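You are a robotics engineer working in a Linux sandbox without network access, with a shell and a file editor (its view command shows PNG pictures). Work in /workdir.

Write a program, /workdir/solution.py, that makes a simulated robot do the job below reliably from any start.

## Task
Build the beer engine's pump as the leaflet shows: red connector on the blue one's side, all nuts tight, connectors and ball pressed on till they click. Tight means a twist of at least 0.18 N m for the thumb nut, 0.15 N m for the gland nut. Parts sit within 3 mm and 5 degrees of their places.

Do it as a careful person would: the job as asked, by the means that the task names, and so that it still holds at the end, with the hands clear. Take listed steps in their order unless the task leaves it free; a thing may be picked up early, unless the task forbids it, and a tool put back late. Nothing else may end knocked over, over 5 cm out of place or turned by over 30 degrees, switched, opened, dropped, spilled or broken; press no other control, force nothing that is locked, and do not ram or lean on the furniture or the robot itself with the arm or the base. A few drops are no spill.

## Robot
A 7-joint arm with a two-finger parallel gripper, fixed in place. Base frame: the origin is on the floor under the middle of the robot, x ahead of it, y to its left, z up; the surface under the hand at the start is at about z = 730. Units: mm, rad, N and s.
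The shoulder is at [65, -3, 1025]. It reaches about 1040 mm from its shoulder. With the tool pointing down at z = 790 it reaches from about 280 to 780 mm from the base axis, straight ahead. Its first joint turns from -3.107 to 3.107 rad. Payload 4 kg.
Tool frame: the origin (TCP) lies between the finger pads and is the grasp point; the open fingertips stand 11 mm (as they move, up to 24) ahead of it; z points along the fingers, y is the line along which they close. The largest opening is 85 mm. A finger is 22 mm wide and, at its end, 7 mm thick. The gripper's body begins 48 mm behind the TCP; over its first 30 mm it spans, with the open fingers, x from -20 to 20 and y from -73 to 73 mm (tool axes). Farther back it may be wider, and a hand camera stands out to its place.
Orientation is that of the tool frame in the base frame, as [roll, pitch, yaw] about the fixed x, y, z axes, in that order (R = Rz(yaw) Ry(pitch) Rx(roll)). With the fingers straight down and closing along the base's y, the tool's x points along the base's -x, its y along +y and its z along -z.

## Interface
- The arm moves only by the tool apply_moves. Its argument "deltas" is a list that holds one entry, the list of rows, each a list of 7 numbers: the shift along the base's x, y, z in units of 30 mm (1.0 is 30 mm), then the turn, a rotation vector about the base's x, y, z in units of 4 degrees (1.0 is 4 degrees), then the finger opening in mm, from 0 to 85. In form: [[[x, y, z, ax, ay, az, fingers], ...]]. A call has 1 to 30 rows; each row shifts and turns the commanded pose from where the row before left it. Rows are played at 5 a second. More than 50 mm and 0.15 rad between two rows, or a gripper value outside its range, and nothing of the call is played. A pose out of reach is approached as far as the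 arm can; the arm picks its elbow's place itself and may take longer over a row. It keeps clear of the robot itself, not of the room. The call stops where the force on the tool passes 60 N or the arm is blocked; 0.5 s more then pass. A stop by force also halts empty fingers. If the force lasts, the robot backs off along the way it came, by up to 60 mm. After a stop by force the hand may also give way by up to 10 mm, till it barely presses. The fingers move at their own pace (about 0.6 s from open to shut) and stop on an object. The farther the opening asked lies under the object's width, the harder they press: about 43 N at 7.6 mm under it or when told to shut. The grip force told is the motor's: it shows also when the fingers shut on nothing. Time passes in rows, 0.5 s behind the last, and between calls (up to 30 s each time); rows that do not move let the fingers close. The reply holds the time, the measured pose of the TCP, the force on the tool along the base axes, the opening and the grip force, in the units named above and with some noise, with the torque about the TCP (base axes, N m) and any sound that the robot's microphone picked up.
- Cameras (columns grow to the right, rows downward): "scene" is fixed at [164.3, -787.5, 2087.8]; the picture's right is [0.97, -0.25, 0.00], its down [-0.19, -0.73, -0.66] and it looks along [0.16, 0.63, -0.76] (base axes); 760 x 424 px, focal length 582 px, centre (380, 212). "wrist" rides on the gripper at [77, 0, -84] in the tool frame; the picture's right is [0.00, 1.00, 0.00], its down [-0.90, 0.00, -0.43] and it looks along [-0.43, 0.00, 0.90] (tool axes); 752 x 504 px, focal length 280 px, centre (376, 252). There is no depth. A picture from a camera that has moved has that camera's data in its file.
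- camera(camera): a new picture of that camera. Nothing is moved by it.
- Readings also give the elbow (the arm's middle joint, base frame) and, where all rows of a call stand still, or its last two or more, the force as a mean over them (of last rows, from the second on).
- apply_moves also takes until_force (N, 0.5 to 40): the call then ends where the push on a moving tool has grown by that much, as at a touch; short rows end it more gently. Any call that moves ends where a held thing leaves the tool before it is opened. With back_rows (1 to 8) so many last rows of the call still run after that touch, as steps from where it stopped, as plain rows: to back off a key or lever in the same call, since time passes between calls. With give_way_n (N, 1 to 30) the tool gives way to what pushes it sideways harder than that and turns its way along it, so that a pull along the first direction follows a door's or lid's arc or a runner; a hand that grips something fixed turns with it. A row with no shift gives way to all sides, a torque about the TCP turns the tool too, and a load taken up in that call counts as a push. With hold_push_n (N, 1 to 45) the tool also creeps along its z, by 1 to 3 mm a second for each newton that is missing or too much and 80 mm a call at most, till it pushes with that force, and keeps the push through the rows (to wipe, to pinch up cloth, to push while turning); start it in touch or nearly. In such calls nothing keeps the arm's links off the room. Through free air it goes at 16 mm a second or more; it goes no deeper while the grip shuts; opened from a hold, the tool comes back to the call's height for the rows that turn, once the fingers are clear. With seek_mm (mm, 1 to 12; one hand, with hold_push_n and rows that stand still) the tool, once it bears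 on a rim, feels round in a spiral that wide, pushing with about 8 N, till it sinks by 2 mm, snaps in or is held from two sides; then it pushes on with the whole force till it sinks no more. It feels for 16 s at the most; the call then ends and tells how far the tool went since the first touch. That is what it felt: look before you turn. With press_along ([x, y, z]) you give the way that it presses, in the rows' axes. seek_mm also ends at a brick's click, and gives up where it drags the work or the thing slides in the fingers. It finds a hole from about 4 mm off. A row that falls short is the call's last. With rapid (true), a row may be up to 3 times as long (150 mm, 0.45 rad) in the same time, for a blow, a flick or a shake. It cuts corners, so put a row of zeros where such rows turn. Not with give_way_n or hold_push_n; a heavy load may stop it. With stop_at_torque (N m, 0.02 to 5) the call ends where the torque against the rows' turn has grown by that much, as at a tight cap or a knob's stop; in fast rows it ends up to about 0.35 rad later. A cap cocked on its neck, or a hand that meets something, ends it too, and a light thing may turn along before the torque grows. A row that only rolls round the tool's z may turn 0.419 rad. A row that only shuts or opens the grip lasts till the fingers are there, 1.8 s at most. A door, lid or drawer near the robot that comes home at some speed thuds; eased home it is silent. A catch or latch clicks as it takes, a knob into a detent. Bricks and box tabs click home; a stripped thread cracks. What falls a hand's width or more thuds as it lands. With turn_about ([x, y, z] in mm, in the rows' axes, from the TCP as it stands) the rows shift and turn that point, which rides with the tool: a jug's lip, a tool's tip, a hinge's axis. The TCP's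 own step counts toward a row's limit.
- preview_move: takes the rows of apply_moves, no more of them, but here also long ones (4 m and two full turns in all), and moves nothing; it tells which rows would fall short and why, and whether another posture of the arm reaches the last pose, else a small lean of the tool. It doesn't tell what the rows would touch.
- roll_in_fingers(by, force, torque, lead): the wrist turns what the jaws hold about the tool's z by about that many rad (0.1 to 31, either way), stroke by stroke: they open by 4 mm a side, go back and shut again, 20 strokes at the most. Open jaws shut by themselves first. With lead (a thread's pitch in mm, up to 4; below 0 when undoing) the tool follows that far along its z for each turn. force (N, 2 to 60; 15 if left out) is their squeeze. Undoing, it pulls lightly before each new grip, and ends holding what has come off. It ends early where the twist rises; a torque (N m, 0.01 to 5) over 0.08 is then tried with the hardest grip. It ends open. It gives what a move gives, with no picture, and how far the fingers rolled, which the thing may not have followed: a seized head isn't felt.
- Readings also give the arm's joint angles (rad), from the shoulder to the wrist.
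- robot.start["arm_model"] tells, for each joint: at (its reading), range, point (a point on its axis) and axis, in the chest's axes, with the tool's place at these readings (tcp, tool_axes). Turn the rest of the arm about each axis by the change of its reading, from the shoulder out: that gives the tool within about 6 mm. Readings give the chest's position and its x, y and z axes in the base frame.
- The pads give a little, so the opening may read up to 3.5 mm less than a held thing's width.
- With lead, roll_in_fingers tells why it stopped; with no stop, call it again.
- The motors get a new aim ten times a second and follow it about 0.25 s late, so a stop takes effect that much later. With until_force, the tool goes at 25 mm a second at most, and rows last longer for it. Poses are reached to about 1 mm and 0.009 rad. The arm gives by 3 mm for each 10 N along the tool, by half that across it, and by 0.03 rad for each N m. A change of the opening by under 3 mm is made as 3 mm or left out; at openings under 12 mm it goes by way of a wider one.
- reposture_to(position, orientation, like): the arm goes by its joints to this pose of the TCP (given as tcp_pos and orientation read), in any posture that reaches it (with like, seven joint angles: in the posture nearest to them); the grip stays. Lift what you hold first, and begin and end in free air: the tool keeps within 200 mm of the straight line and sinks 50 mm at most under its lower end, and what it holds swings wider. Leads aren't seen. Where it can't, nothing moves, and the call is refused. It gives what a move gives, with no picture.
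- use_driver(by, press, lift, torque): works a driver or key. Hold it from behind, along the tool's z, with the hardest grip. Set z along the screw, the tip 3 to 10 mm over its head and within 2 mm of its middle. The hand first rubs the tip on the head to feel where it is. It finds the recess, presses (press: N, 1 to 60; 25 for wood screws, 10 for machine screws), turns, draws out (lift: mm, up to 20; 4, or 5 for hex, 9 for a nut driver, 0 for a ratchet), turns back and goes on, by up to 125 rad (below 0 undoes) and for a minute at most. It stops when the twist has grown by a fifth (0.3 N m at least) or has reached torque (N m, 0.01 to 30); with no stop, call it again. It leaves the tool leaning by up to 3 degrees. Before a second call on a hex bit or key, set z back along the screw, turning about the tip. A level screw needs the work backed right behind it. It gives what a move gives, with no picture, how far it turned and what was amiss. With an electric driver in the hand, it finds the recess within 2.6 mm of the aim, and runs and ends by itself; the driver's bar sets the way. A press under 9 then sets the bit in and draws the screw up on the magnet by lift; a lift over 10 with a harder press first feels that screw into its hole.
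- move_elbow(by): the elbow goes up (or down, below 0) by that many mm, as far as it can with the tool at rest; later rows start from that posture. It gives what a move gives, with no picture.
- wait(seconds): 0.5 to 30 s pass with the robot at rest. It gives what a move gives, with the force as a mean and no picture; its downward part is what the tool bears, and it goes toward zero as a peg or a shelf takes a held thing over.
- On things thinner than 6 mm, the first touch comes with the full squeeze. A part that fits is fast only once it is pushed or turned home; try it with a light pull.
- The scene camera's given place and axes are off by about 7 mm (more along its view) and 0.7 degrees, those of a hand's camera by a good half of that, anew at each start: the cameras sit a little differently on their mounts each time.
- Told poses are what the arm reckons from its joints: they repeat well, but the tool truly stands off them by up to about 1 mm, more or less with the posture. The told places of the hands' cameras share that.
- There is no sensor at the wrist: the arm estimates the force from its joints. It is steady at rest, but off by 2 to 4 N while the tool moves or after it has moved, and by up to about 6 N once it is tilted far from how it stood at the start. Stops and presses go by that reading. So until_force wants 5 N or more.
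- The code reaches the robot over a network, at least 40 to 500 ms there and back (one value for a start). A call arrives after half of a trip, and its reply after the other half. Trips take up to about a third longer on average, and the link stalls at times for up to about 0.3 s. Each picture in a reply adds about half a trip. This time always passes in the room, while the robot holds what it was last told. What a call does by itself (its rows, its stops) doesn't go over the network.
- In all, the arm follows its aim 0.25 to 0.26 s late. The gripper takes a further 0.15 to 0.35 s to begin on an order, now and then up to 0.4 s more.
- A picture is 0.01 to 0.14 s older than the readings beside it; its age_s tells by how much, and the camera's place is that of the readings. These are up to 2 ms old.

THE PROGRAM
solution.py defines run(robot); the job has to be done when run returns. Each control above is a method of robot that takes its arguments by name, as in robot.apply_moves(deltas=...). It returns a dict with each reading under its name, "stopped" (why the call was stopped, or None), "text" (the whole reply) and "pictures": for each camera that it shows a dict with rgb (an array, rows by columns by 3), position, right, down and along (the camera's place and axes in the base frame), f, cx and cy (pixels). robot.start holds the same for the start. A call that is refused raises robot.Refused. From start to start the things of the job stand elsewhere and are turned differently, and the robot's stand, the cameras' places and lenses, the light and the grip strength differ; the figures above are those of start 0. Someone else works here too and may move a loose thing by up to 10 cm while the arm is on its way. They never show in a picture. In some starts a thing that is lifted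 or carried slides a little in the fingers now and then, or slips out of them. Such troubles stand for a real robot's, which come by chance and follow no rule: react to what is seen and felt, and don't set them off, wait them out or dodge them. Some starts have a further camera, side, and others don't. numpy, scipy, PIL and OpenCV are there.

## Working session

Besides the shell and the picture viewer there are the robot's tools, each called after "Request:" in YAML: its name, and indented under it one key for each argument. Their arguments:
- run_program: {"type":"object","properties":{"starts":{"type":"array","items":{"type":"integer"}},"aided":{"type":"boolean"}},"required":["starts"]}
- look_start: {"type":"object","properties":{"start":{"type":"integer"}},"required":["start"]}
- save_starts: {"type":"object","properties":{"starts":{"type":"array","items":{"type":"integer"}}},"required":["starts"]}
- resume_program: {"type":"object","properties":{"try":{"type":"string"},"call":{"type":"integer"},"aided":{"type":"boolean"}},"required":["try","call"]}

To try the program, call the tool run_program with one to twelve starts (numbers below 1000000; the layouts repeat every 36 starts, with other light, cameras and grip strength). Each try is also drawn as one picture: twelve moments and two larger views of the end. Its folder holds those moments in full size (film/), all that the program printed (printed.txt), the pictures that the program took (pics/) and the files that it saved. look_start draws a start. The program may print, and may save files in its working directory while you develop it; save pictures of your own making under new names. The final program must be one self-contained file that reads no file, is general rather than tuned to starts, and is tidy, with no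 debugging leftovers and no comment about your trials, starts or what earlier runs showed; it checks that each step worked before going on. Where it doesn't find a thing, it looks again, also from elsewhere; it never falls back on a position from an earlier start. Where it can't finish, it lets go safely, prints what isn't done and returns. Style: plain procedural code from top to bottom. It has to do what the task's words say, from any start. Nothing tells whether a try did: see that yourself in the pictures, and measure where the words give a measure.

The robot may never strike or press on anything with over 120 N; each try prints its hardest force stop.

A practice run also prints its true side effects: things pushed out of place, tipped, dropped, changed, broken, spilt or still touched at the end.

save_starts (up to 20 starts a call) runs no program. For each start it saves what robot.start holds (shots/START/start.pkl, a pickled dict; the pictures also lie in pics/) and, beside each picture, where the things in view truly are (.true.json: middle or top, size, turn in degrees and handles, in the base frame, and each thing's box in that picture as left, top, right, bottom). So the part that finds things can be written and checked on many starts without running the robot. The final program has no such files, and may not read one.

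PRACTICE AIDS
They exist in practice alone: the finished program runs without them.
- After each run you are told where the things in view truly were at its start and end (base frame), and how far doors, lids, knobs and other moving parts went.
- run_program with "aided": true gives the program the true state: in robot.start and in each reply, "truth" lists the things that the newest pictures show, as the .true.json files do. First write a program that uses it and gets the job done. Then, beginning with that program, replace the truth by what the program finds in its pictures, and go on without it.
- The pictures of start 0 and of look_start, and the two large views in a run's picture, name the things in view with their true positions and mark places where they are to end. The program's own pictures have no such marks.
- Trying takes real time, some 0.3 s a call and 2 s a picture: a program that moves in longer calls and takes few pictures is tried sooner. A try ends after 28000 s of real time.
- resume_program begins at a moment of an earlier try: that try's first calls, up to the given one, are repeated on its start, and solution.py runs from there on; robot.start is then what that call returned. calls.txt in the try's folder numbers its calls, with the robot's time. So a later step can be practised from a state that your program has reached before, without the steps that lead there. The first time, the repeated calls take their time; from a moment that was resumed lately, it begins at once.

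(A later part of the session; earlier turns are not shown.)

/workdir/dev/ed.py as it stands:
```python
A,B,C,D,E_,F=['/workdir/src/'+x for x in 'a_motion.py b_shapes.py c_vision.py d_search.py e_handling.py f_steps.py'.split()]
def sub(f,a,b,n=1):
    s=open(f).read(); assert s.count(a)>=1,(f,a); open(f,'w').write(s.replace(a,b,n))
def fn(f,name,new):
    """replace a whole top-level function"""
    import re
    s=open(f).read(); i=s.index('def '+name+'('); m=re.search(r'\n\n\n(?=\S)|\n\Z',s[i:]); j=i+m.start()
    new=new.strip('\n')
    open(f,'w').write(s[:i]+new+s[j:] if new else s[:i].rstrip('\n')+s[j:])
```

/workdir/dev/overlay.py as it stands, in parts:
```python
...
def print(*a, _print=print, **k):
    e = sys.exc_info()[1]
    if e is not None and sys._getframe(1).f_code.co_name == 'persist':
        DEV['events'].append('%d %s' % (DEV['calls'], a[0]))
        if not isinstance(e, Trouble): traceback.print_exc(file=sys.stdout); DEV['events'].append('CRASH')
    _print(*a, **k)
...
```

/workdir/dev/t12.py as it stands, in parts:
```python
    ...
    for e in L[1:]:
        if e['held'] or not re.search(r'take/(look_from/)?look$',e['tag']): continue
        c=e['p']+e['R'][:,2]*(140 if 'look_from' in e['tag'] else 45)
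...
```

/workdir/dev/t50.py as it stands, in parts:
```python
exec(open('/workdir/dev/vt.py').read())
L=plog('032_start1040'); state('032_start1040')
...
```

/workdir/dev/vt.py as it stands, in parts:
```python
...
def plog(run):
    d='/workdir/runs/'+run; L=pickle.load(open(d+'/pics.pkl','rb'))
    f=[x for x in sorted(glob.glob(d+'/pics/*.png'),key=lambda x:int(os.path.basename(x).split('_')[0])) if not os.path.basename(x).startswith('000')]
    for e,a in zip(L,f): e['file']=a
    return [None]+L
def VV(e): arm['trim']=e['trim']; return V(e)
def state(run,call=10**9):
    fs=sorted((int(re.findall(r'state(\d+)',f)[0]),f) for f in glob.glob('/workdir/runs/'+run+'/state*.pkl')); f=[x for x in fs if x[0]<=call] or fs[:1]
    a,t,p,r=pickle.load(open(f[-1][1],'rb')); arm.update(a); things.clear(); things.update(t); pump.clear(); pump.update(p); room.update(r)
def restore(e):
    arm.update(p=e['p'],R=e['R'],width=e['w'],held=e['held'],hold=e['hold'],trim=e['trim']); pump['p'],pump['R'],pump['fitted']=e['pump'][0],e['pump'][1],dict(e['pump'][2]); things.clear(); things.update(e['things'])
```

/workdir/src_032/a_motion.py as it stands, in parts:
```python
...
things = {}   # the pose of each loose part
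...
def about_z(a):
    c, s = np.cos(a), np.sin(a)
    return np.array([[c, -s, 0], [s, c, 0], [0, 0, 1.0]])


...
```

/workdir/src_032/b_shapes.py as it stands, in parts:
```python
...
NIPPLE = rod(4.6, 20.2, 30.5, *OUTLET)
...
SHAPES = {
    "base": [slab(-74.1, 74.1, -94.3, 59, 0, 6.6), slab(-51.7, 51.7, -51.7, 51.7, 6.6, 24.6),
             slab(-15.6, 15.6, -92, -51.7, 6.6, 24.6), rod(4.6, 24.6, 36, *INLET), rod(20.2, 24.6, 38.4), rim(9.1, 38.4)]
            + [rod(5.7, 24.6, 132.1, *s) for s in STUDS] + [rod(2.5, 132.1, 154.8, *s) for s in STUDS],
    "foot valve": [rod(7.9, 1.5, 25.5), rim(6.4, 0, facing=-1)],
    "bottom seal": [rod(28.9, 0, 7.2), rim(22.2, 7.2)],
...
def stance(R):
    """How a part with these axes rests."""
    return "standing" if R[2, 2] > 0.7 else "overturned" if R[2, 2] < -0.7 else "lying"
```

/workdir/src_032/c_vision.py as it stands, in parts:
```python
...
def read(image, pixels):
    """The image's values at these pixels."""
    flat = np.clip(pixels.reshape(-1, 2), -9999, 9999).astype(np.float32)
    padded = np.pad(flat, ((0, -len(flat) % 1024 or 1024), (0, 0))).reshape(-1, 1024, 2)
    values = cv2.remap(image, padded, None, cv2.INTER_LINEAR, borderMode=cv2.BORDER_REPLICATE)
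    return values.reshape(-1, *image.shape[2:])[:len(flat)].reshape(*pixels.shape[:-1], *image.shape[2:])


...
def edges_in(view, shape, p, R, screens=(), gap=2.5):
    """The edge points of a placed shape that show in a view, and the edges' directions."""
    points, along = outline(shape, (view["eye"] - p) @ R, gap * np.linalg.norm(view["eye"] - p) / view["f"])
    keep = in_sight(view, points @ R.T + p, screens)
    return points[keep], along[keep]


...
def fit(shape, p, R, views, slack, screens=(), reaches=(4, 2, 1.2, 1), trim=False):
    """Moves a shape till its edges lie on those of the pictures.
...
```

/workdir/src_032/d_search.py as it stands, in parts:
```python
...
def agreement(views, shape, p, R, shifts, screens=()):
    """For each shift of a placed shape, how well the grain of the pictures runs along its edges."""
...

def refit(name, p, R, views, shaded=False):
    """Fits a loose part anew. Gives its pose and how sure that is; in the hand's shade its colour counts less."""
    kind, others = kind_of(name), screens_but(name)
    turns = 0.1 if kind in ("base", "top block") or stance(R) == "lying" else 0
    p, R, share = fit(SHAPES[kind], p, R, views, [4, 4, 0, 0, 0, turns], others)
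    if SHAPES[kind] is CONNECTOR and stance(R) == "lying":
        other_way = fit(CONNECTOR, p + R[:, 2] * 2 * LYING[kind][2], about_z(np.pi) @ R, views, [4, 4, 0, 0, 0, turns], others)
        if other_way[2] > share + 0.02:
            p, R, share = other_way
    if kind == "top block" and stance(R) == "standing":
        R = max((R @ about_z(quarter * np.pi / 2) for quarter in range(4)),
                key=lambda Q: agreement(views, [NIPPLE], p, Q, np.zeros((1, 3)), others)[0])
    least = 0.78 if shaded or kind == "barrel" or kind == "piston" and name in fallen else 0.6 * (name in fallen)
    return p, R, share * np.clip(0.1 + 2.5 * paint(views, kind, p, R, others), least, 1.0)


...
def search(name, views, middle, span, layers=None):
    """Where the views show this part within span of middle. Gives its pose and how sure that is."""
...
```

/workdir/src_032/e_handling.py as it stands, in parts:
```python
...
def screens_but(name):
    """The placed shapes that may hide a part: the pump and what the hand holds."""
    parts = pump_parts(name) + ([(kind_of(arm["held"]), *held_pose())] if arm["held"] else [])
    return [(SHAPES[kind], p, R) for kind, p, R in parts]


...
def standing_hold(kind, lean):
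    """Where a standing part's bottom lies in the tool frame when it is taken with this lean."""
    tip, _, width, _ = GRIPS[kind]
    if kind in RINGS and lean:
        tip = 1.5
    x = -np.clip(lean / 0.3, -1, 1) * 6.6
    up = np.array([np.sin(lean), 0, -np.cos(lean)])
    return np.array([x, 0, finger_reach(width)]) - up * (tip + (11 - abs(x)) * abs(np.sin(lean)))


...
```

```bash
cd /workdir; cat src/a_motion.py; grep -n -i -B6 -A4 "force" runs/032_start1038/calls.txt | grep -n -i "stop" | head; head -c 1500 runs/032_start1038/calls.txt; grep -n -i "stop\|60" runs/032_start1038/printed.txt | head -20
```

```text
"""Builds the beer engine's pump in the order of the leaflet."""
import cv2
import numpy as np
from scipy.optimize import least_squares
from scipy.spatial.transform import Rotation

# Lengths are in mm and angles in rad. Heights named "z" are in the base frame,
# all other heights count from the table top or from a part's own bottom.
TABLE = 730.0
UP = np.array([0.0, 0.0, 1.0])
SHOULDER = np.array([60.0, 0.0, 1024.75])
UPPER_ARM, FOREARM, HAND = 420.8, 314.3, 309.5
FULL_STRETCH = 726.0
IN_REACH = ((450, 170), 800)   # the middle and half the side of a square round all that the arm can reach

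arm = {}      # the robot, its last reply, its measured and its commanded pose
things = {}   # the pose of each loose part
pump = {}     # where the pump stands and what is fitted to it
fallen = {}   # where the hand was when a part fell
room = {}     # the bench's colour and outline, the leaflet and the carton


class Trouble(Exception):
    """A step did not come out as it should."""


# ---------------------------------------------------------------- geometry

def wrap(a):
    return (a + np.pi) % (2 * np.pi) - np.pi


def heading(a):
    return np.array([np.cos(a), np.sin(a), 0.0])


def turn(vector):
    return Rotation.from_rotvec(vector).as_matrix()


def about_z(a):
    c, s = np.cos(a), np.sin(a)
    return np.array([[c, -s, 0], [s, c, 0], [0, 0, 1.0]])


def bearing(p):
    return np.arctan2(p[1] - SHOULDER[1], p[0] - SHOULDER[0])


def distance_out(p):
    return np.hypot(p[0] - SHOULDER[0], p[1] - SHOULDER[1])


def polar(a, r, z):
    return np.array([SHOULDER[0] + r * np.cos(a), SHOULDER[1] + r * np.sin(a), z])


def hand_axes(yaw, lean=0.0):
    """Fingers down, camera toward yaw; a lean above 0 points the fingers that way too."""
    c, s = np.cos(lean), np.sin(lean)
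    return about_z(yaw) @ np.array([[c, 0, s], [0, -1.0, 0], [s, 0, -c]])


def yaw_of(R):
    return np.arctan2(R[0, 1], -R[1, 1])


def joints_for(p, R):
    """The joint angles of a pose with the elbow up, and how far the wrist is from the shoulder."""
    w = np.asarray(p) - R[:, 2] * HAND - SHOULDER
    d = np.linalg.norm(w)
    elbow = np.arccos(np.clip((d * d - UPPER_ARM ** 2 - FOREARM ** 2) / (2 * UPPER_ARM * FOREARM), -1, 1))
    first = np.arctan2(w[1], w[0])
    second = np.arctan2(np.hypot(w[0], w[1]), w[2]) - np.arctan2(
        FOREARM * np.sin(elbow), UPPER_ARM + FOREARM * np.cos(elbow))
    M = (about_z(first) @ turn([0, second + elbow, 0])).T @ R @ np.diag([-1.0, -1, 1])
    fifth, seventh = -np.arctan2(M[1, 2], M[0, 2]), -np.arctan2(M[2, 1], -M[2, 0])
    sixth = np.arccos(np.clip(M[2, 2], -1, 1))
    if abs(fifth) > np.pi / 2:
        fifth, sixth, seventh = wrap(fifth + np.pi), -sixth, wrap(seventh + np.pi)
    return np.array([first, second, 0, elbow, fifth, sixth, seventh]), d


def reachable(p, R):
    q, d = joints_for(p, R)
    wrist = np.asarray(p) - R[:, 2] * HAND
    return 265 < d < FULL_STRETCH and distance_out(wrist) > 120 and all(abs(q[4:]) < [1.3, 1.98, 2.85])


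def finger_reach(opening):
    """How far the fingertips stand ahead of the TCP."""
    return np.sqrt(57.5 ** 2 - (opening / 2 - 5.7) ** 2) - 33.2


# ---------------------------------------------------------------- keeping the hand clear

def hand_points(opening):
    """Points on the skin of the hand, in the tool frame."""
    key = ("hand", round(opening))
    if key not in arm:
        t, h = finger_reach(opening), opening / 2
        boxes = [(-20, 20, -45, 45, -106, -48, 6), (-38, 38, -40, 40, -300, -103, 13),
                 (-56, -29, -19, 19, -122, -83, 7), (37, 101, -18, 18, -130, -83, 7),
                 (0, 79, -47, 47, -168, -141, 10)]
        for x, y0, y1, z0, z1, gap in ((11, h, h + 7.5, t - 38, t, 4), (8, h, h + 14, t - 40, t - 3, 4),
                                       (20, min(h, 12), h + 34, t - 62, t - 38, 5),
                                       (8, 20, max(h + 34, 64) + 2, -96, t - 55, 6)):
            boxes += [(-x, x, y0, y1, z0, z1, gap), (-x, x, -y1, -y0, z0, z1, gap)]
        skin = []
        for box in boxes:
            low, high = np.array(box[0:6:2], float), np.array(box[1:6:2], float)
            axes = [np.linspace(a, b, int((b - a) / box[6]) + 2) for a, b in zip(low, high)]
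            grid = np.stack(np.meshgrid(*axes), -1).reshape(-1, 3)
            skin.append(grid[((grid == low) | (grid == high))[:, :2].any(1) | (grid[:, 2] == high[2])])
        arm[key] = np.vstack(skin).astype(np.float32)
    return arm[key]


def column(p, top, radius=0.0, half=(0.0, 0.0), yaw=0.0):
    """An obstacle that fills everything from the table up to the height top."""
    return [p[0], p[1], TABLE + top, radius, half[0], half[1], yaw]


def beside(points, one):
    """How far points lie outside a column, seen from above."""
    x, y, _, radius, hx, hy, yaw = one
    dx, dy, c, s = points[:, 0] - x, points[:, 1] - y, np.cos(yaw), np.sin(yaw)
    return np.hypot(np.maximum(abs(dx * c + dy * s) - hx, 0), np.maximum(abs(dy * c - dx * s) - hy, 0)) - radius


def columns_near(points, columns, margin):
    """The columns that may come within a margin of these points, seen from above."""
    (x0, y0, _), (x1, y1, _) = points.min(0) - margin, points.max(0) + margin
    spans = [one[3] + np.hypot(one[4], one[5]) for one in columns]
    return [one for one, span in zip(columns, spans) if x0 - span < one[0] < x1 + span and y0 - span < one[1] < y1 + span]


def gap_to(points, columns, least=40.0):
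    """The least distance between points and columns, up to least."""
    for one in columns_near(points, columns, least):
        near = points[points[:, 2] < one[2] + least]
        if len(near):
            side, over = beside(near, one), near[:, 2] - one[2]
            least = min(least, float((np.hypot(np.maximum(side, 0), np.maximum(over, 0))
                                      + np.minimum(np.maximum(side, over), 0)).min()))
    return least


def hand_gap(p, R, opening, columns):
    """How clear the hand is at this pose and on its way straight down to it."""
    skin = hand_points(opening)
    points = skin @ R.T + p
    return min(gap_to(points, columns), points[skin[:, 2] < -20, 2].min() - TABLE)


# ---------------------------------------------------------------- moving

def note(reply, follow=False):
    """Keeps a reply; after a stop the commanded pose is the measured one again."""
    arm["reply"] = reply
    arm["clicked"] |= "snap" in reply["text"]
    arm["p"] = np.array(reply["tcp_pos"], float)
    arm["R"] = Rotation.from_euler("xyz", reply["orientation"]).as_matrix()
    arm["width"] = reply["gripper_width"]
    arm["force"] = np.array(reply["wrist_force"], float)
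    if follow or reply.get("stopped"):
        arm["aim p"], arm["aim R"] = arm["p"], arm["R"]
    return reply


def nearest_of(poses):
    """Which of these poses the tool is nearest to."""
    return int(np.argmin([np.linalg.norm(p - arm["p"]) + 200 * np.linalg.norm(R - arm["R"]) for p, R in poses]))


def play(poses, grip=None, **options):
    """Sends the tool through these poses, one row each."""
    if grip is not None:
        arm["grip"] = float(grip)
    while poses:
        batch, poses, rows = poses[:30], poses[30:], []
        for p, R in batch:
            spin = Rotation.from_matrix(R @ arm["aim R"].T).as_rotvec()
            rows.append([float(v) for v in (*(p - arm["aim p"]) / 30, *np.degrees(spin) / 4, arm["grip"])])
            arm["aim p"], arm["aim R"] = p, R
        stop = note(arm["robot"].apply_moves(deltas=[rows], **options), "hold_push_n" in options)["stopped"]
        if stop and "left the tool" in stop and arm["held"]:
            check_hold(look())
            if "hold_push_n" not in options:
                done = nearest_of(batch)
                poses = between(arm["p"], arm["R"], *batch[done]) + batch[done + 1:] + poses
        elif stop:
            return stop
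    return None


def between(p0, R0, p1, R1, step=40.0, swing=0.13):
    spin = Rotation.from_matrix(R1 @ R0.T).as_rotvec()
    n = int(max(np.linalg.norm(p1 - p0) / step, np.linalg.norm(spin) / swing)) + 1
    return [(p0 + (p1 - p0) * i / n, turn(spin * i / n) @ R0) for i in range(1, n + 1)]


def move(p, R=None, grip=None, step=40.0, **options):
    """A straight move."""
    R = arm["aim R"] if R is None else R
    return play(between(arm["aim p"], arm["aim R"], np.asarray(p, float), R, step), grip, **options)


def shift(by, step=20.0, **options):
    return move(arm["aim p"] + by, step=step, **options)


def set_grip(opening):
    return play([(arm["aim p"], arm["aim R"])], opening)


def pause(seconds=0.5):
    return note(arm["robot"].wait(seconds=seconds))


def settle(p, R, point=np.zeros(3), within=0.5):
    """Trims the command till this point of the tool truly reads where the pose would put it."""
    for _ in range(3):
        miss = p + R @ point - arm["p"] - arm["R"] @ point
        twist = Rotation.from_matrix(R @ arm["R"].T).as_rotvec()
        if np.linalg.norm(miss * [1, 1, 0.4]) < within and np.linalg.norm(twist) < 0.009:
            break
        if np.linalg.norm(miss) > 6:
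            raise Trouble("the hand did not reach its place")
        play([(arm["aim p"] + 0.7 * (p - arm["p"]), turn(0.7 * twist) @ arm["aim R"])])


def change_posture(p, R):
    """Goes by the joints to a pose high over the table, elbow up."""
    try:
        note(arm["robot"].reposture_to(position=[float(v) for v in p], like=[float(v) for v in joints_for(p, R)[0]],
                                       orientation=[float(v) for v in Rotation.from_matrix(R).as_euler("xyz")]), True)
    except arm["robot"].Refused:
        return False
    arm["aim p"], arm["aim R"] = np.array(p, float), R
    return np.linalg.norm(arm["p"] - p) < 5


def drawn_in(p, R, z):
    """The point at height z over p, or nearer to the robot where that is out of reach."""
    q = np.array([p[0], p[1], z])
    wrist = q - R[:, 2] * HAND - SHOULDER
    over = np.hypot(wrist[0], wrist[1]) - np.sqrt(max((FULL_STRETCH - 0.1) ** 2 - wrist[2] ** 2, 1))
    return q - max(over, 0) * heading(np.arctan2(wrist[1], wrist[0]))


def swing_path(p0, R0, p1, R1):
    """Poses along an arc round the robot; the hand turns the way that its last joint allows."""
    q0, q1 = joints_for(arm["p"], arm["R"])[0], joints_for(p1, R1)[0]
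    last = arm["reply"]["joint angles"]
    roll = last[6] + last[4] * np.cos(last[5])
    roll += wrap(q0[6] + q0[4] * np.cos(q0[5]) - roll)
    guess = q1[0] + q1[6] + q1[4] * np.cos(q1[5]) - q0[0] - roll
    total = guess + wrap(yaw_of(R1) - yaw_of(R0) - guess)
    rest = Rotation.from_matrix((about_z(total) @ R0).T @ R1).as_rotvec()
    a0, a1, r0, r1 = bearing(p0), bearing(p1), distance_out(p0), distance_out(p1)
    length = np.linalg.norm([(a1 - a0) * max(r0, r1), r1 - r0, p1[2] - p0[2]])
    n = int(max(length / (26 if arm["held"] else 40), (abs(total) + np.linalg.norm(rest)) / 0.135)) + 1
    path = []
    for s in np.cumsum([0.5] + [1.0] * (n - 1) + [0.5]) / n:
        R = about_z(total * s) @ R0 @ turn(rest * s)
        p = polar(a0 + (a1 - a0) * s, r0 + (r1 - r0) * s, p0[2] + (p1[2] - p0[2]) * s)
        path.append((drawn_in(p, R, p[2]), R))
    return path


def upright_path(p, R, z0, z1):
    """Poses straight over p from one height to another, as far as the arm reaches."""
    return [(drawn_in(p, R, z), R) for z in np.linspace(z0, z1, int(abs(z1 - z0) / 28) + 2)[1:]]


def rise(by):
    play(upright_path(arm["aim p"], arm["aim R"], arm["aim p"][2], arm["aim p"][2] + by))


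def clear_height(p, R, skin, columns, floor):
    """The lowest z over p at which these points of the tool clear the floor and the columns, and the wrist the shoulder."""
    points, wrist = skin @ R.T + p * [1, 1, 0], p - R[:, 2] * HAND
    heights = [floor - points[:, 2].min()]
    heights += [one[2] + 18 - points[beside(points, one) < 18, 2].min(initial=np.inf) for one in columns_near(points, columns, 18)]
    if distance_out(wrist) < 268:
        heights.append(SHOULDER[2] + np.sqrt(268 ** 2 - distance_out(wrist) ** 2) + R[2, 2] * HAND)
    return max(heights)


def route(p0, R0, p1, R1, skin):
    """Poses from over one pose to over another, clear of everything. A load stays low, so that it cannot fall far."""
    path, columns, floor = [(p0, R0)] + swing_path(p0, R0, p1, R1), obstacles(), TABLE + 10
    if np.linalg.norm((p1 - p0)[:2]) > 120:
        columns, floor = columns + stray_columns(), TABLE + 45
    heights, index = np.array([p[2] for p, _ in path]), np.arange(len(path))
    if arm["held"]:
        heights[1:-1] = TABLE
    slopes = np.maximum(abs(index - index[:, None]) - 1, 0) * (90 if arm["held"] else 25)
    for _ in range(3):
        needed = [clear_height(drawn_in(p, R, z), R, skin, columns, floor) for (p, R), z in zip(path, heights)]
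        heights = np.maximum(heights, (needed - slopes).max(1))
    return [(drawn_in(p, R, z), R) for (p, R), z in zip(path, heights)]


def twisted():
    """Whether the arm has wandered into a posture in which it soon meets the end of a joint."""
    q = arm["reply"]["joint angles"]
    return abs(q[2]) > 1.7 or abs(q[4]) > 2.0


def untwist(z, goals):
    """Rises to z and goes by the joints to a plain posture, if possible over one of the goals."""
    rise(max(z - arm["aim p"][2], 1))
    arm["aim p"], arm["aim R"] = arm["p"], arm["R"]
    a = np.clip(bearing(arm["p"]), -0.8, 1.6)
    plain = [(polar(b, r, z), hand_axes(b, lean)) for b in (a, a - 0.4, a + 0.4) for r, lean in ((450, 0.3), (600, 0.7), (720, 1.1))]
    for p, R in goals + plain:
        if arm["p"][2] < z - 90 or change_posture(drawn_in(p, R, z), R):
            break


def travel(p, R, grip=None):
    """Up, across and down to the pose."""
    skin = hand_points(min(max(arm["width"], arm["grip"] if grip is None else grip), 85))[::3]
    skin, trail = np.vstack([skin, load_points()]), []
    for attempt in range(4):
        if attempt > 1 or twisted() and (attempt or not arm["held"]):
            for pose in trail[:-7:-1]:
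                move(*pose)
            untwist(TABLE + 330 + skin[:, 2].max(), [(p, R)] * (attempt == 3))
            trail = []
        p0, R0 = arm["aim p"], arm["aim R"]
        (start, _), *path = route(p0, R0, p, R, skin)
        end = path[-1][0]
        poses = upright_path(p0, R0, p0[2], start[2]) if start[2] > p0[2] + 0.1 else []
        for pose in path:
            poses += between(*(poses[-1] if poses else (p0, R0)), *pose, 49, 0.148)
        if play(poses, grip) and np.linalg.norm(arm["force"]) > 25:
            raise Trouble("the arm met something on its way")
        if np.linalg.norm(arm["p"] - end) < 3.5 and np.linalg.norm(arm["R"] - R) < 0.03:
            break
        trail += poses[:nearest_of(poses)]
        arm["aim p"], arm["aim R"] = arm["p"], arm["R"]
    else:
        arm["failed poses"].append((p, R))
        raise Trouble("the arm did not get to a pose")
    sag = SHOULDER[2] + UPPER_ARM * np.cos(joints_for(end, R)[0][1]) - arm["reply"]["elbow"][2]
    if sag > 25:
        note(arm["robot"].move_elbow(by=float(min(sag, 400))))
    if end[2] > p[2] + 0.1 and play(upright_path(p, R, end[2], p[2])):
        raise Trouble("the hand was stopped on its way down")
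1 1.4 s apply_moves
2 9.1 s reposture_to
3 10.3 s apply_moves
4 10.5 s camera
5 12.4 s apply_moves
6 12.5 s camera
7 14.5 s apply_moves
8 14.6 s camera
9 16.5 s apply_moves
10 16.7 s camera
11 18.6 s apply_moves
12 18.7 s camera
13 20.8 s apply_moves
14 20.9 s camera
15 23.2 s apply_moves
16 23.4 s camera
17 25.7 s apply_moves
18 25.8 s camera
19 28.2 s apply_moves
20 28.3 s camera
21 30.7 s apply_moves
22 30.8 s camera
23 45.2 s apply_moves
24 45.3 s camera
25 47.9 s apply_moves
26 48.0 s camera
27 51.2 s apply_moves
28 51.3 s camera
29 54.0 s apply_moves
30 54.1 s camera
31 56.9 s apply_moves
32 57.0 s camera
33 60.2 s apply_moves
34 62.0 s move_elbow
35 62.2 s camera
36 64.7 s apply_moves
37 64.8 s camera
38 77.3 s apply_moves
39 77.4 s camera
40 79.1 s apply_moves
41 79.9 s apply_moves
42 80.1 s camera
43 81.6 s apply_moves
44 81.8 s camera
45 83.3 s apply_moves
46 84.1 s apply_moves
47 84.2 s camera
48 85.7 s apply_moves
49 86.6 s apply_moves
50 87.4 s apply_moves
51 88.6 s apply_moves
52 89.7 s wait
53 91.4 s apply_moves
54 91.5 s camera
55 96.2 s apply_moves
56 98.0 s apply_moves
57 99.2 s apply_moves
58 100.8 s apply_moves
59 102.5 s apply_moves
60 103.5 s apply_moves
61 105.6 s apply_moves
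62 105.8 s camera
63 107.3 s apply_moves
64 108.1 s apply_moves
65 108.3 s camera
66 109.9 s apply_moves
67 110.7 s apply_moves
68 111.5 s apply_moves
69 112.8 s apply_moves
70 113.9 s wait
71 115.5 s apply_moves
72 115.6 s camera
73 120.2 s apply_moves
74 120.3 s camera
75 125.2 s1:16 fitted; flap valve@266 stopped in row 1: the held thing left the tool; the commande; thumb nut 2@394 stopped in row 5: the held thing left the tool; the commande; 395 thumb nut 2: it slipped out of the fingers; 639 blue connector: the arm did not get to a pose
```

```bash
cd /workdir; cat runs/032_start1038/printed.txt | head -30; cat runs/032_start1038/out.txt | sed -n 36,80p | cut -c1-260; cat dev/*overlay* 2>/dev/null | head -60; cat dev/build.sh
```

```text
16 fitted; flap valve@266 stopped in row 1: the held thing left the tool; the commande; thumb nut 2@394 stopped in row 5: the held thing left the tool; the commande; 395 thumb nut 2: it slipped out of the fingers; 639 blue connector: the arm did not get to a pose
  35 pic 16 survey/look_from/look
  36 65s survey/look_from/travel   ('tcp', array([383.9, 432.7, 995.7])) F [ 0.  -0.5 -0.2] w 85.1 0.0 q [-0.53  0.32  1.39  2.39] [0.65 0.65] 
  37 pic 17 survey/look_from/look
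    > search foot valve [373.94 754.54 730.  ] [0. 0. 1.] 0.9
    > search bottom seal [146.73 764.47 730.  ] [0. 0. 1.] 0.87
    > search piston [ 17.67 655.22 730.  ] [0. 0. 1.] 0.81
    > search flap valve [411.54 858.6  730.  ] [0. 0. 1.] 0.88
    > search top seal [194.56 471.81 730.  ] [0. 0. 1.] 0.91
    > search top block [679.45 228.21 730.  ] [0. 0. 1.] 0.83
    > search thumb nut 1 [490.98 178.28 730.  ] [0. 0. 1.] 0.8
    > search thumb nut 2 [528.03 370.13 730.  ] [0. 0. 1.] 0.92
    > search thumb nut 3 [710.08  28.05 730.  ] [0. 0. 1.] 0.86
    > search thumb nut 4 [360.18 630.38 730.  ] [0. 0. 1.] 0.91
    > search gland seal [335.45 306.48 730.  ] [0. 0. 1.] 0.93
    > search gland nut [643.31 417.34 730.  ] [0. 0. 1.] 0.82
    > search blue connector [567.45 172.51 739.31] [-0.88 -0.48  0.  ] 0.75
    > search red connector [550.62 473.5  739.31] [0.93 0.38 0.  ] 0.78
    > search barrel [226.14 704.45 730.  ] [0. 0. 1.] 0.63
    > search ball [581.57 136.27 737.61] [ 0.96 -0.26  0.12] 0.74
    > survey [381.96 433.8  730.  ] [ 0.72 -1.94  7.1   0.   -0.15 -0.28] 16 9
== foot valve 37
  38 77s take_standing/move_aside/take_anyhow/take/look_from/travel   ('tcp', array([358.5, 711.3, 890.4])) F [ 0.3 -1.3 -1.1] w 32.0 0.0 q [-0.01 -0.02  1.01  0.07] [1.16 1.02] 
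  39 pic 18 take_standing/move_aside/take_anyhow/take/look_from/look
    > confirm foot valve True [373.73 754.46 730.  ] [0. 0. 1.] 0.67
  40 79s take_standing/move_aside/take_anyhow/take/travel   ('tcp', array([372.7, 751.6, 799.3])) F [ 0.3 -1.2  0.1] w 32.0 0.0 q [-0.01 -0.02  1.01  0.07] [1.17 1.26] 
  41 80s take_standing/move_aside/take_anyhow/take/travel   ('tcp', array([372.7, 751.7, 794.8])) F [ 0.8  0.6 -0.4] w 32.0 0.1 q [-0.01 -0.02  1.    0.07] [1.17 1.26] 
  42 pic 19 take_standing/move_aside/take_anyhow/take/look
    > search foot valve [402.57 802.06 730.  ] [0. 0. 1.] 0.76
    > confirm foot valve False [402.57 802.06 730.  ] [0. 0. 1.] 0.76
  43 82s take_standing/move_aside/take_anyhow/take/look_from/travel   ('tcp', array([379.5, 739.3, 882.7])) F [-0.1 -0.1 -2.5] w 32.0 0.1 q [-0.03 -0.02  0.78  0.09] [1.13 1.02] 
  44 pic 20 take_standing/move_aside/take_anyhow/take/look_from/look
    > confirm foot valve True [402.53 801.9  730.  ] [0. 0. 1.] 0.71
  45 83s take_standing/move_aside/take_anyhow/take/travel   ('tcp', array([400.3, 795.1, 799.6])) F [ 0.4 -1.4  0.1] w 32.0 0.0 q [-0.02 -0.02  0.91  0.09] [1.15 1.33] 
  46 84s take_standing/move_aside/take_anyhow/take/travel   ('tcp', array([400.5, 795.6, 794.7])) F [-0.4 -0.1 -0.4] w 32.0 0.0 q [-0.02 -0.02  0.89  0.09] [1.15 1.33] 
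  47 pic 21 take_standing/move_aside/take_anyhow/take/look
    > confirm foot valve True [402.54 802.26 730.  ] [0. 0. 1.] 0.93
    > confirm foot valve True [402.54 802.21 730.  ] [0. 0. 1.] 0.83
  48 86s take_standing/move_aside/take_anyhow/take  until_force=12 ('tcp', array([400.3, 796.2, 776.1])) F [ 0.5 -0.9 -0.6] w 32.0 0.2 q [-0.02 -0.02  0.86  0.09] [1.15 1.36] 
  49 87s take_standing/move_aside/take_anyhow/take/settle   ('tcp', array([400.5, 796.6, 776.5])) F [ 0.8 -0.3 -1.4] w 32.0 0.1 q [-0.02 -0.02  0.85  0.09] [1.15 1.35] 
  50 87s take_standing/move_aside/take_anyhow/take   ('tcp', array([400.9, 796.7, 773.6])) F [ 0.4 -0.7 -0.5] w 32.0 0.0 q [-0.02 -0.02  0.85  0.09] [1.15 1.36] 
  51 89s take_standing/move_aside/take_anyhow/take/set_grip   ('tcp', array([400.9, 796.7, 774. ])) F [ 0.2 -0.8 -0.2] w 16.1 36.8 q [-0.02 -0.02  0.85  0.09] [1.15 1.36] 
  52 90s take_standing/move_aside/take_anyhow/take/pause wait  ('tcp', array([400.9, 796.7, 774. ])) F [ 0.3 -0.7  0.1] w 16.1 37.3 q [-0.02 -0.02  0.85  0.09] [1.15 1.36] 
  53 91s take_standing/move_aside/take_anyhow/take   ('part', array([ 352.1 , -107.72,   28.2 ])) F [ 0.4 -0.3 -2.5] w 16.1 37.1 q [-0.02 -0.02  0.89  0.09] [1.15 1.32] 
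  54 pic 22 take_standing/move_aside/take_anyhow/take/look
    > check_hold foot valve [ 0.03 -0.01  0.01] 0.96

# ================================================================ development log
import sys, pickle, traceback, time, functools, re
np.set_printoptions(precision=2, suppress=True, linewidth=200)
DEV = dict(pics=[], calls=0, step='', truth=None, events=[])
def _stack():
    return '/'.join(f.name for f in traceback.extract_stack()[:-2] if f.name in globals() and f.name not in ('run', '_run', 'play', 'move', 'shift', 'note', 'do_step', 'put_on', 'take_to_fit', '_stack', 'persist') and not f.name.startswith('_'))
def _rel(p):
    return (p - pump['p']) @ pump['R'] if 'p' in pump else p
class _Spy:
    def __init__(s, r): s.r, s.Refused, s.start = r, r.Refused, r.start
    def __getattr__(s, n):
        def f(**k):
            DEV['calls'] += 1
            try: rep = getattr(s.r, n)(**k)
            except s.Refused as e:
                print('   REFUSED', n, e); raise
            if n == 'camera':
                DEV['truth'] = rep.get('truth')
                DEV['pics'].append(dict(tag=DEV['step'] + ':' + _stack(), call=DEV['calls'], p=arm['p'], R=arm['R'], w=arm['width'], held=arm['held'], hold=arm.get('hold'), trim=arm['trim'], pump=(pump.get('p'), pump.get('R'), dict(pump['fitted'])), things=dict(things), truth=rep.get('truth')))
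                print('  %d pic %d %s' % (DEV['calls'], len(DEV['pics']), _stack()))
            else:
                p = np.array(rep['tcp_pos']); R = Rotation.from_euler('xyz', rep['orientation']).as_matrix(); DEV['t'] = rep['time']
                extra = ' | '.join(l for l in rep['text'].split('\n') if re.search('heard|stopped|rolled|short|felt', l))
                print('  %d %.0fs %s %s %s' % (DEV['calls'], rep['time'], _stack(), '' if n == 'apply_moves' else n, ','.join('%s=%s' % x for x in k.items() if x[0] in ('until_force', 'hold_push_n'))),
                      ('part', _rel(p + R @ arm['hold'][0])) if arm['held'] else ('tcp', p), 'F', np.array(rep['wrist_force']), 'w', rep['gripper_width'], rep['grip_force'], 'q', np.array(rep['joint angles'])[[2, 4, 5, 6]], np.array(rep['joint angles'])[:2], extra)
                if 'left the tool' in extra or 'thud' in extra or 'crack' in extra: DEV['events'].append('%s@%d %s' % (DEV['step'], DEV['calls'], extra[:60]))
            return rep
        return f
def _trace(name, show):
    g = globals()[name]
    def _w(*a, **k):
        r = g(*a, **k); 
        try: print('    >', name, *show(a, r))
        except Exception as e: print('    >', name, 'LOGERR', e)
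        return r
    globals()[name] = _w
_fit = fit
def fit(*a, **k):
    r = _fit(*a, **k); DEV.setdefault('sh', []).append(round(r[2], 2)); del DEV['sh'][:-3]; return r
_trace('check_hold', lambda a, r: (arm['held'], (r[0] - held_pose()[0]) @ arm['R'], round(r[2], 2)))
_fs = follow_slide
def follow_slide(v):
    h = arm['hold']; _fs(v)
    if arm['hold'] is not h: print('    > followed', arm['hold'][0] - h[0], np.degrees(Rotation.from_matrix(arm['hold'][1] @ h[1].T).as_rotvec()))
_trace('confirm', lambda a, r: (a[0], r, things[a[0]][0], things[a[0]][1][:, 2], DEV['sh'][-1]))
_trace('refit_pump', lambda a, r: (r and round(r, 2), pump['p'], DEV['sh'][-1]))
_trace('sight', lambda a, r: (a[0], r, DEV['sh'][-1]))
_trace('seen_in_place', lambda a, r: (a[0], r, pump['fitted'][a[0]], DEV['sh'][-2:], round(DEV['paint'], 2), [(_rel(np.array(t['centre'])), t['tilt']) for t in DEV['truth'] or [] if np.linalg.norm((np.array(t['centre']) - on_pump(*pump['fitted'][a[0]]))[:2]) < 15 and a[0].split()[0][:4] in t['name'].replace('inlet', 'blue').replace('outlet', 'red ')]))
_paint = paint
def paint(*a):
    DEV['paint'] = _paint(*a); return DEV['paint']
_trace('search', lambda a, r: (a[0], r[0], r[1] is not None and r[1][:, 2], round(r[2], 2)))
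_trace('survey', lambda a, r: (pump['p'], arm['trim'], len(things), len(room['columns'])))
def _dump():
    pickle.dump(DEV['pics'], open('pics.pkl', 'wb'))
_do = do_step
def do_step(*s):
    DEV['step'] = s[0]; print('==', s[0], DEV['calls'])
    pickle.dump(({k: v for k, v in arm.items() if k not in ('robot', 'reply') and not isinstance(k, tuple)}, things, {k: v for k, v in pump.items() if k != 'views'}, dict(room, fallen=fallen)), open('state%d.pkl' % DEV['calls'], 'wb'))
cd /workdir; cat src/[a-f]_*.py dev/overlay.py $1 > solution.py; python3 -c "import ast;ast.parse(open('solution.py').read())" && wc -l solution.py
```

```bash
cd /workdir; grep -n "== bottom seal" -A32 runs/032_start1038/out.txt | cut -c1-300; echo; grep -h "stopped" runs/03[012]_*/out.txt | grep -i "60\|force" | grep -v "until_force" | cut -c1-260 | head -20
```

```text
124:== bottom seal 86
125-  87 143s take_standing/move_aside/take_anyhow/take/look_from/travel   ('tcp', array([146.5, 739.6, 922. ])) F [ 0.1 -0.3 -0.3] w 14.0 0.0 q [-0.07  0.04  1.38  0.11] [1.43 1.08] 
126-  88 144s take_standing/move_aside/take_anyhow/take/look_from/travel   ('tcp', array([145.7, 738.9, 876.6])) F [ 0.1 -0.3  0.8] w 14.0 0.0 q [-0.08  0.05  1.24  0.11] [1.42 1.09] 
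127-  89 pic 30 take_standing/move_aside/take_anyhow/take/look_from/look
128-    > confirm bottom seal True [146.85 764.22 730.  ] [0. 0. 1.] 0.89
129-  90 146s take_standing/move_aside/take_anyhow/take/travel   ('tcp', array([146. , 764.4, 796.6])) F [-0.3 -0.7 -0.3] w 14.0 0.0 q [-0.07  0.05  1.19  0.11] [1.43 1.25] 
130-  91 147s take_standing/move_aside/take_anyhow/take/travel   ('tcp', array([146.4, 763.4, 777.6])) F [ 0.5  0.  -0.1] w 14.0 0.0 q [-0.07  0.05  1.15  0.11] [1.43 1.27] 
131-  92 pic 31 take_standing/move_aside/take_anyhow/take/look
132-    > confirm bottom seal True [146.77 764.29 730.  ] [0. 0. 1.] 0.89
133-    > confirm bottom seal True [146.79 764.27 730.  ] [0. 0. 1.] 0.89
134-  93 148s take_standing/move_aside/take_anyhow/take  until_force=12 ('tcp', array([146.4, 763.9, 757.9])) F [0.9 0.1 0.7] w 14.0 0.1 q [-0.07  0.05  1.11  0.12] [1.43 1.29] 
135-  94 149s take_standing/move_aside/take_anyhow/take/settle   ('tcp', array([146.3, 763.7, 758.8])) F [ 0.9 -0.1 -1.5] w 14.0 0.0 q [-0.07  0.05  1.11  0.12] [1.43 1.29] 
136-  95 150s take_standing/move_aside/take_anyhow/take/settle   ('tcp', array([146.3, 763.6, 758.5])) F [ 0.6  0.  -0.8] w 14.0 0.1 q [-0.07  0.05  1.11  0.1 ] [1.43 1.29] 
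137-  96 151s take_standing/move_aside/take_anyhow/take/settle   ('tcp', array([147.5, 764.1, 760. ])) F [ 0.  -0.5 -1.2] w 14.0 0.1 q [-0.07  0.05  1.12  0.11] [1.43 1.29] 
138-  97 152s take_standing/move_aside/take_anyhow/take   ('tcp', array([147.4, 764. , 757.2])) F [0.  0.  0.4] w 14.0 0.1 q [-0.07  0.05  1.11  0.11] [1.43 1.29] 
139-  98 153s take_standing/move_aside/take_anyhow/take/set_grip   ('tcp', array([147.1, 762.6, 757.9])) F [0.6 0.2 0.4] w 24.8 0.1 q [-0.07  0.05  1.11  0.11] [1.43 1.29] stopped in row 1: the force on the tool passed its limit at 60 N (the readings are from after the stop); the commanded pose is n
140-  99 154s take_standing/move_aside/take_anyhow/take/pause wait  ('tcp', array([147.4, 763.2, 758.3])) F [ 0.4 -0.1  0.4] w 24.8 0.0 q [-0.07  0.05  1.11  0.11] [1.43 1.29] 
141-  100 155s take_standing/move_aside/take_anyhow/take/set_grip   ('tcp', array([147.3, 763.2, 759.3])) F [-0.1  0.1 -0.7] w 14.0 0.1 q [-0.07  0.05  1.11  0.11] [1.43 1.29] 
142-  101 156s take_standing/move_aside/take_anyhow/take/rise   ('tcp', array([147.5, 763.6, 798.4])) F [ 0.8 -0.9 -0.8] w 14.0 0.0 q [-0.08  0.05  1.19  0.11] [1.43 1.25] 
143-  102 159s take_standing/move_aside/take_anyhow/take/find/look_round/look_from/travel   ('tcp', array([ 79.8, 687.7, 945.5])) F [ 0.3  0.5 -1.7] w 84.9 0.1 q [ 0.28  0.13  0.94 -0.85] [1.81 0.78] 
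144-  103 pic 32 take_standing/move_aside/take_anyhow/take/find/look_round/look_from/look
145-  104 162s take_standing/move_aside/take_anyhow/take/find/look_round/look_from/travel   ('tcp', array([195.4, 674.7, 945.5])) F [-1.   0.1 -0.1] w 84.9 0.1 q [-0.46  0.04  0.93  0.75] [1.02 0.82] 
146-  105 pic 33 take_standing/move_aside/take_anyhow/take/find/look_round/look_from/look
147-    > search bottom seal [146.85 765.72 730.  ] [0. 0. 1.] 0.87
148-  106 166s take_standing/move_aside/take_anyhow/take/find/look_round/look_from/travel   ('tcp', array([ 81.6, 730.8, 922.8])) F [-0.4 -0.7 -1.4] w 84.9 0.0 q [ 0.42  0.04  1.58 -1.37] [1.77 1.2 ] 
149-  107 168s take_standing/move_aside/take_anyhow/take/find/look_round/look_from/travel   ('tcp', array([ 79.3, 749.1, 792.5])) F [ 1.8 -1.2 -1.2] w 84.9 0.1 q [ 0.41  0.04  1.4  -1.45] [1.78 1.36] 
150-  108 pic 34 take_standing/move_aside/take_anyhow/take/find/look_round/look_from/look
151-  109 171s take_standing/move_aside/take_anyhow/take/find/look_round/look_from/travel   ('tcp', array([138.9, 697.2, 862.8])) F [ 0.6  0.8 -1.4] w 84.9 0.1 q [-0.11  0.15  0.56 -0.11] [1.4  0.82] 
152-  110 pic 35 take_standing/move_aside/take_anyhow/take/find/look_round/look_from/look
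153-  111 174s take_standing/move_aside/take_anyhow/take/find/look_round/look_from/travel   ('tcp', array([207.2, 727.9, 861.4])) F [ 0.3 -0.1 -0.5] w 84.9 0.1 q [-0.69  0.23  1.49  1.38] [1.11 1.32] 
154-  112 pic 36 take_standing/move_aside/take_anyhow/take/find/look_round/look_from/look
155-    > search bottom seal [146.73 765.68 730.  ] [0. 0. 1.] 0.87
156-  113 177s take_standing/move_aside/take_anyhow/take/look_from/travel   ('tcp', array([147.3, 741.7, 880.8])) F [ 0.5 -2.3 -0.8] w 14.0 0.2 q [-0.29  0.26  1.28  0.04] [1.37 1.11] 

  631 1960s tighten_all/tighten_again/screw_tight roll_in_fingers  ('tcp', array([447.9, 485. , 904.8])) F [-2.6  0.6 -0.3] w 38.4 0.0 q [-0.17  0.14  1.31 -0.1 ] [0.82 0.87] fingers rolled: 2.985 | stopped: the twist at the wrist rose to the torque asked for
  299 605s screw_tight roll_in_fingers  ('tcp', array([570.4, 422. , 907.1])) F [1.6 1.2 1.5] w 38.4 0.1 q [-0.18  0.14  1.44  0.32] [0.62 0.99] fingers rolled: 6.964 | stopped: the twist at the wrist rose to the torque asked for
  460 1468s tighten_all/tighten_again/screw_tight roll_in_fingers  ('tcp', array([377. , 407.6, 905.3])) F [ 1.6 -1.3  0.9] w 38.5 0.1 q [-0.07  0.03  1.06 -0.52] [0.86 0.62] fingers rolled: 3.491 | stopped: the twist at the wrist rose to the torque asked for
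  317 608s screw_tight roll_in_fingers  ('tcp', array([496.9, 497.9, 908.2])) F [-0.5 -0.5 -0.6] w 38.4 0.0 q [-0.2   0.15  1.43  0.27] [0.78 0.99] fingers rolled: 6.964 | stopped: the twist at the wrist rose to the torque asked for
  313 812s screw_tight roll_in_fingers  ('tcp', array([601.9,  49.1, 906.4])) F [-0.5 -0.4 -0.1] w 39.2 0.1 q [ 0.02 -0.03  1.13 -0.22] [0.09 0.68] fingers rolled: 6.964 | stopped: the twist at the wrist rose to the torque asked for
  360 1046s screw_tight roll_in_fingers  ('tcp', array([521.1,  54. , 904.7])) F [-0.3 -2.2  0.9] w 38.3 0.1 q [ 0.7  -0.42  1.03 -2.06] [0.57 0.57] fingers rolled: 5.62 | stopped: the twist at the wrist rose to the torque asked for
  384 1252s screw_tight roll_in_fingers  ('tcp', array([606. , 128.7, 905.2])) F [ 0.  -1.2  1.2] w 38.3 0.0 q [ 0.43 -0.33  1.16 -1.83] [0.45 0.72] fingers rolled: 8.762 | stopped: the twist at the wrist rose to the torque asked for
  402 1296s tighten_all/tighten_again/screw_tight roll_in_fingers  ('tcp', array([601.2,  49.2, 905.4])) F [-0.4 -1.5 -0.7] w 38.3 0.0 q [ 0.21 -0.15  1.12 -0.74] [0.21 0.67] fingers rolled: 0.035 | stopped: the twist at the wrist rose to the torque asked for
  416 1348s tighten_all/tighten_again/screw_tight roll_in_fingers  ('tcp', array([606.1, 129.1, 905.5])) F [ 0.2 -1.1  0.4] w 39.2 0.1 q [ 0.01 -0.01  1.16  0.  ] [0.24 0.71] fingers rolled: 0.192 | stopped: the twist at the wrist rose to the torque asked for
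  373 1329s tighten_all/tighten_again/screw_tight roll_in_fingers  ('tcp', array([ 554. , -160.6,  905.7])) F [-1.4  1.7 -1.1] w 38.4 0.1 q [ 0.2  -0.13  1.08 -0.1 ] [-0.2   0.62] fingers rolled: 0.873 | stopped: the twist at the wrist rose to the torque asked
  513 1398s tighten_all/tighten_again/screw_tight roll_in_fingers  ('tcp', array([460.5, 425. , 905.3])) F [-1.7  0.   0.1] w 38.4 0.0 q [-0.16  0.12  1.2  -0.24] [0.73 0.77] fingers rolled: 0.035 | stopped: the twist at the wrist rose to the torque asked for
  341 1035s screw_tight roll_in_fingers  ('tcp', array([355.1, 604.7, 908. ])) F [-1.  -0.4 -1.8] w 38.4 0.0 q [-0.11  0.08  1.46 -0.34] [1.08 1.02] fingers rolled: 6.51 | stopped: the twist at the wrist rose to the torque asked for
  398 1313s tighten_all/tighten_again/screw_tight roll_in_fingers  ('tcp', array([355.4, 604.7, 905.7])) F [-0.1 -1.1 -0.1] w 39.3 0.1 q [-0.11  0.1   1.48 -0.37] [1.08 1.03] fingers rolled: 0.297 | stopped: the twist at the wrist rose to the torque asked for
  312 646s screw_tight roll_in_fingers  ('tcp', array([424.6, 367.7, 909.5])) F [ 2.6 -0.1 -0.4] w 38.5 0.0 q [ 0.53 -0.34  1.09 -2.19] [1.1  0.64] fingers rolled: 5.603 | stopped: the twist at the wrist rose to the torque asked for
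  98 153s take_standing/move_aside/take_anyhow/take/set_grip   ('tcp', array([147.1, 762.6, 757.9])) F [0.6 0.2 0.4] w 24.8 0.1 q [-0.07  0.05  1.11  0.11] [1.43 1.29] stopped in row 1: the force on the tool passed its limit at 60 N (the readings are from afte
  460 1127s screw_tight roll_in_fingers  ('tcp', array([523.3, 403.4, 913.9])) F [ 0.8 -0.4 -0.1] w 0.0 24.1 q [-0.17  0.12  1.29 -0.05] [0.64 0.84] fingers rolled: 9.425 | stopped: the grip shut on nothing
```

```bash
cd /workdir; cp -r src src_032b; python3 - <<'E'
exec(open('/workdir/dev/ed.py').read())
sub(D,'''    if kind == "top block" and stance(R) == "standing":
        R = max((R @ about_z(quarter * np.pi / 2) for quarter in range(4)),
                key=lambda Q: agreement(views, [NIPPLE], p, Q, np.zeros((1, 3)), others)[0])
''','''    if kind == "top block" and stance(R) == "standing":
        R = turned_to_nipple(p, R, views, others, shaded)
''')
sub(D,'''def refit(name, p, R, views, shaded=False):''','''def turned_to_nipple(p, R, views, screens, known):
    """Which of the square top block's four turns shows its nipple. A known turn stays unless the views gainsay it."""
    quarters = [R @ about_z(quarter * np.pi / 2) for quarter in range(4)]
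    scores = [agreement(views, [NIPPLE], p, Q, np.zeros((1, 3)), screens)[0] for Q in quarters]
    if known:
        shown = sum(len(edges_in(view, [NIPPLE], p, R, screens, 4.0)[0]) for view in views)
        scores[0] += 0.15 if shown > 7 else np.inf
    return quarters[int(np.argmax(scores))]


def refit(name, p, R, views, shaded=False):''')
sub(E_,'''        tip = 1.5
''','''        tip = 2.2
''')
E
grep -n "least_squares" src/*.py
cat > dev/t51.py <<'E'
exec(open('/workdir/dev/vt.py').read())
for run in sorted(glob.glob('/workdir/runs/03[012]_*')):
    run=os.path.basename(run)
    try: L=plog(run); state(run)
    except Exception as ex: print(run,ex); continue
    out=[]
    for i,e in enumerate(L):
        if e and e['tag'].startswith('top block:') and re.search(r'take/(look_from/)?look$',e['tag']) and not e['held'] and 'top block' in e['things']:
            restore(e); v=VV(e); p,R=things['top block']
            if stance(R)!='standing': continue
            o=screens_but('top block')
            p,R,sh=fit(SHAPES['top block'],p,R,[v],[4,4,0,0,0,.1],o)
            sc=[agreement([v],[NIPPLE],p,R@about_z(q*np.pi/2),np.zeros((1,3)),o)[0] for q in range(4)]
            n=len(edges_in(v,[NIPPLE],p,R,o,4.0)[0])
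            Q=turned_to_nipple(p,R,[v],o,True)
            out.append('%s%d %s n%d%s'%('F' if 'look_from' in e['tag'] else 'c',i,np.array(sc),n,'' if np.allclose(Q,R) else ' FLIP'))
            if len(out)>5: break
    print(run,' | '.join(out))
E
python3 dev/t51.py
```

```text
src/a_motion.py:4:from scipy.optimize import least_squares
030_start2000 
030_start2001 
030_start2002 F70 [ 0.62  0.    0.   -0.01] n12 | c71 [ 0.73  0.06 -0.   -0.03] n23 | F81 [ 0.5   0.   -0.   -0.01] n12 | c82 [ 0.76  0.   -0.01 -0.  ] n23
030_start2003 
030_start2004 
030_start2005 
030_start2006 
030_start2007 
030_start2008 F76 [ 0.52  0.   -0.   -0.05] n16 | c77 [ 0.87 -0.07  0.03  0.05] n12 | F86 [ 0.34  0.   -0.   -0.08] n16 | c87 [ 0.74 -0.07  0.03  0.12] n13 | F97 [ 0.45  0.    0.   -0.07] n16 | c98 [ 0.85 -0.06 -0.01  0.04] n11
030_start2009 
030_start2010 
030_start2011 
031_start1020 F65 [ 0.58  0.   -0.    0.  ] n12 | c66 [ 0.77  0.   -0.02 -0.03] n26
031_start1021 F62 [ 0.59 -0.01  0.02  0.  ] n16 | c63 [ 0.75  0.   -0.   -0.  ] n14
031_start1022 F59 [ 0.68  0.01  0.02 -0.  ] n12 | c60 [ 0.66  0.06 -0.03 -0.24] n25
031_start1023 F232 [ 0.58  0.01 -0.01 -0.02] n16 | c233 [0.87 0.   0.01 0.05] n16
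031_start1024 F94 [ 0.86  0.01  0.01 -0.02] n16 | c95 [0.68 0.04 0.   0.04] n17 | F105 [ 0.58 -0.02 -0.02 -0.02] n13 | c106 [0.81 0.11 0.   0.  ] n17 | F108 [0.57 0.01 0.04 0.02] n13 | c109 [ 0.58 -0.    0.05  0.  ] n26
031_start1025 F59 [ 0.55 -0.   -0.01 -0.  ] n17 | c60 [ 0.84  0.02  0.02 -0.02] n26
031_start1026 F76 [ 0.53 -0.01 -0.    0.  ] n16 | c77 [0.7  0.02 0.06 0.02] n14
031_start1027 F64 [ 0.55 -0.    0.02 -0.01] n17 | c65 [ 0.79 -0.02 -0.04 -0.03] n26
031_start1028 F72 [ 0.53 -0.    0.   -0.02] n16 | c73 [0.83 0.   0.07 0.04] n25
031_start1029 F65 [ 0.55  0.   -0.   -0.  ] n17 | c66 [ 0.76 -0.16 -0.03  0.  ] n24
031_start1030 F64 [ 0.71 -0.    0.01 -0.02] n12 | c65 [ 0.69  0.   -0.01 -0.02] n25
031_start1031 
032_start1023 F62 [ 0.59 -0.    0.01  0.01] n16 | c63 [ 0.87 -0.04 -0.01  0.04] n12
032_start1031 F59 [ 0.61  0.01 -0.01  0.03] n12 | c60 [ 0.68  0.09 -0.07 -0.01] n26
032_start1032 F58 [ 0.45 -0.    0.01 -0.  ] n13 | c59 [ 0.54  0.01  0.07 -0.09] n25
032_start1033 F73 [ 0.56  0.01 -0.01  0.  ] n16 | c74 [ 0.85 -0.09  0.08  0.03] n6 | F76 [ 0.47 -0.01 -0.01  0.01] n16 | c77 [0.88 0.   0.02 0.11] n16
032_start1034 F59 [ 0.45 -0.01  0.    0.01] n17 | c60 [ 0.43 -0.06  0.05  0.05] n12
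032_start1035 F73 [ 0.57 -0.04  0.    0.  ] n12 | c74 [0.78 0.04 0.03 0.02] n25
032_start1036 F82 [ 0.59  0.    0.01 -0.01] n17 | c83 [ 0.88 -0.01 -0.04 -0.01] n13
032_start1037 F65 [ 0.64  0.    0.03 -0.06] n16 | c66 [ 0.77  0.    0.05 -0.  ] n14
032_start1038 F80 [ 0.67 -0.    0.04 -0.  ] n12 | c81 [ 0.6   0.    0.06 -0.19] n27
032_start1039 F84 [ 0.44 -0.   -0.01 -0.  ] n17 | c85 [ 0.64  0.    0.03 -0.01] n4 | F87 [ 0.53 -0.    0.01 -0.  ] n16 | c88 [ 0.78  0.   -0.02  0.01] n27 | F90 [ 0.55  0.    0.   -0.01] n16 | c91 [ 0.76  0.    0.01 -0.  ] n25
032_start1040 F59 [ 0.6  -0.02  0.02 -0.01] n16 | c60 [ 0.   -0.02  0.07 -0.  ] n0 | F61 [ 0.01  0.    0.59 -0.  ] n12 FLIP | F62 [ 0.55  0.01 -0.01 -0.01] n16 | c63 [ 0.   -0.01  0.02 -0.02] n0 | F64 [ 0.01 -0.    0.55  0.01] n12 FLIP
032_start1041 F66 [0.49 0.   0.02 0.01] n13 | c67 [ 0.32  0.   -0.01 -0.06] n26
```

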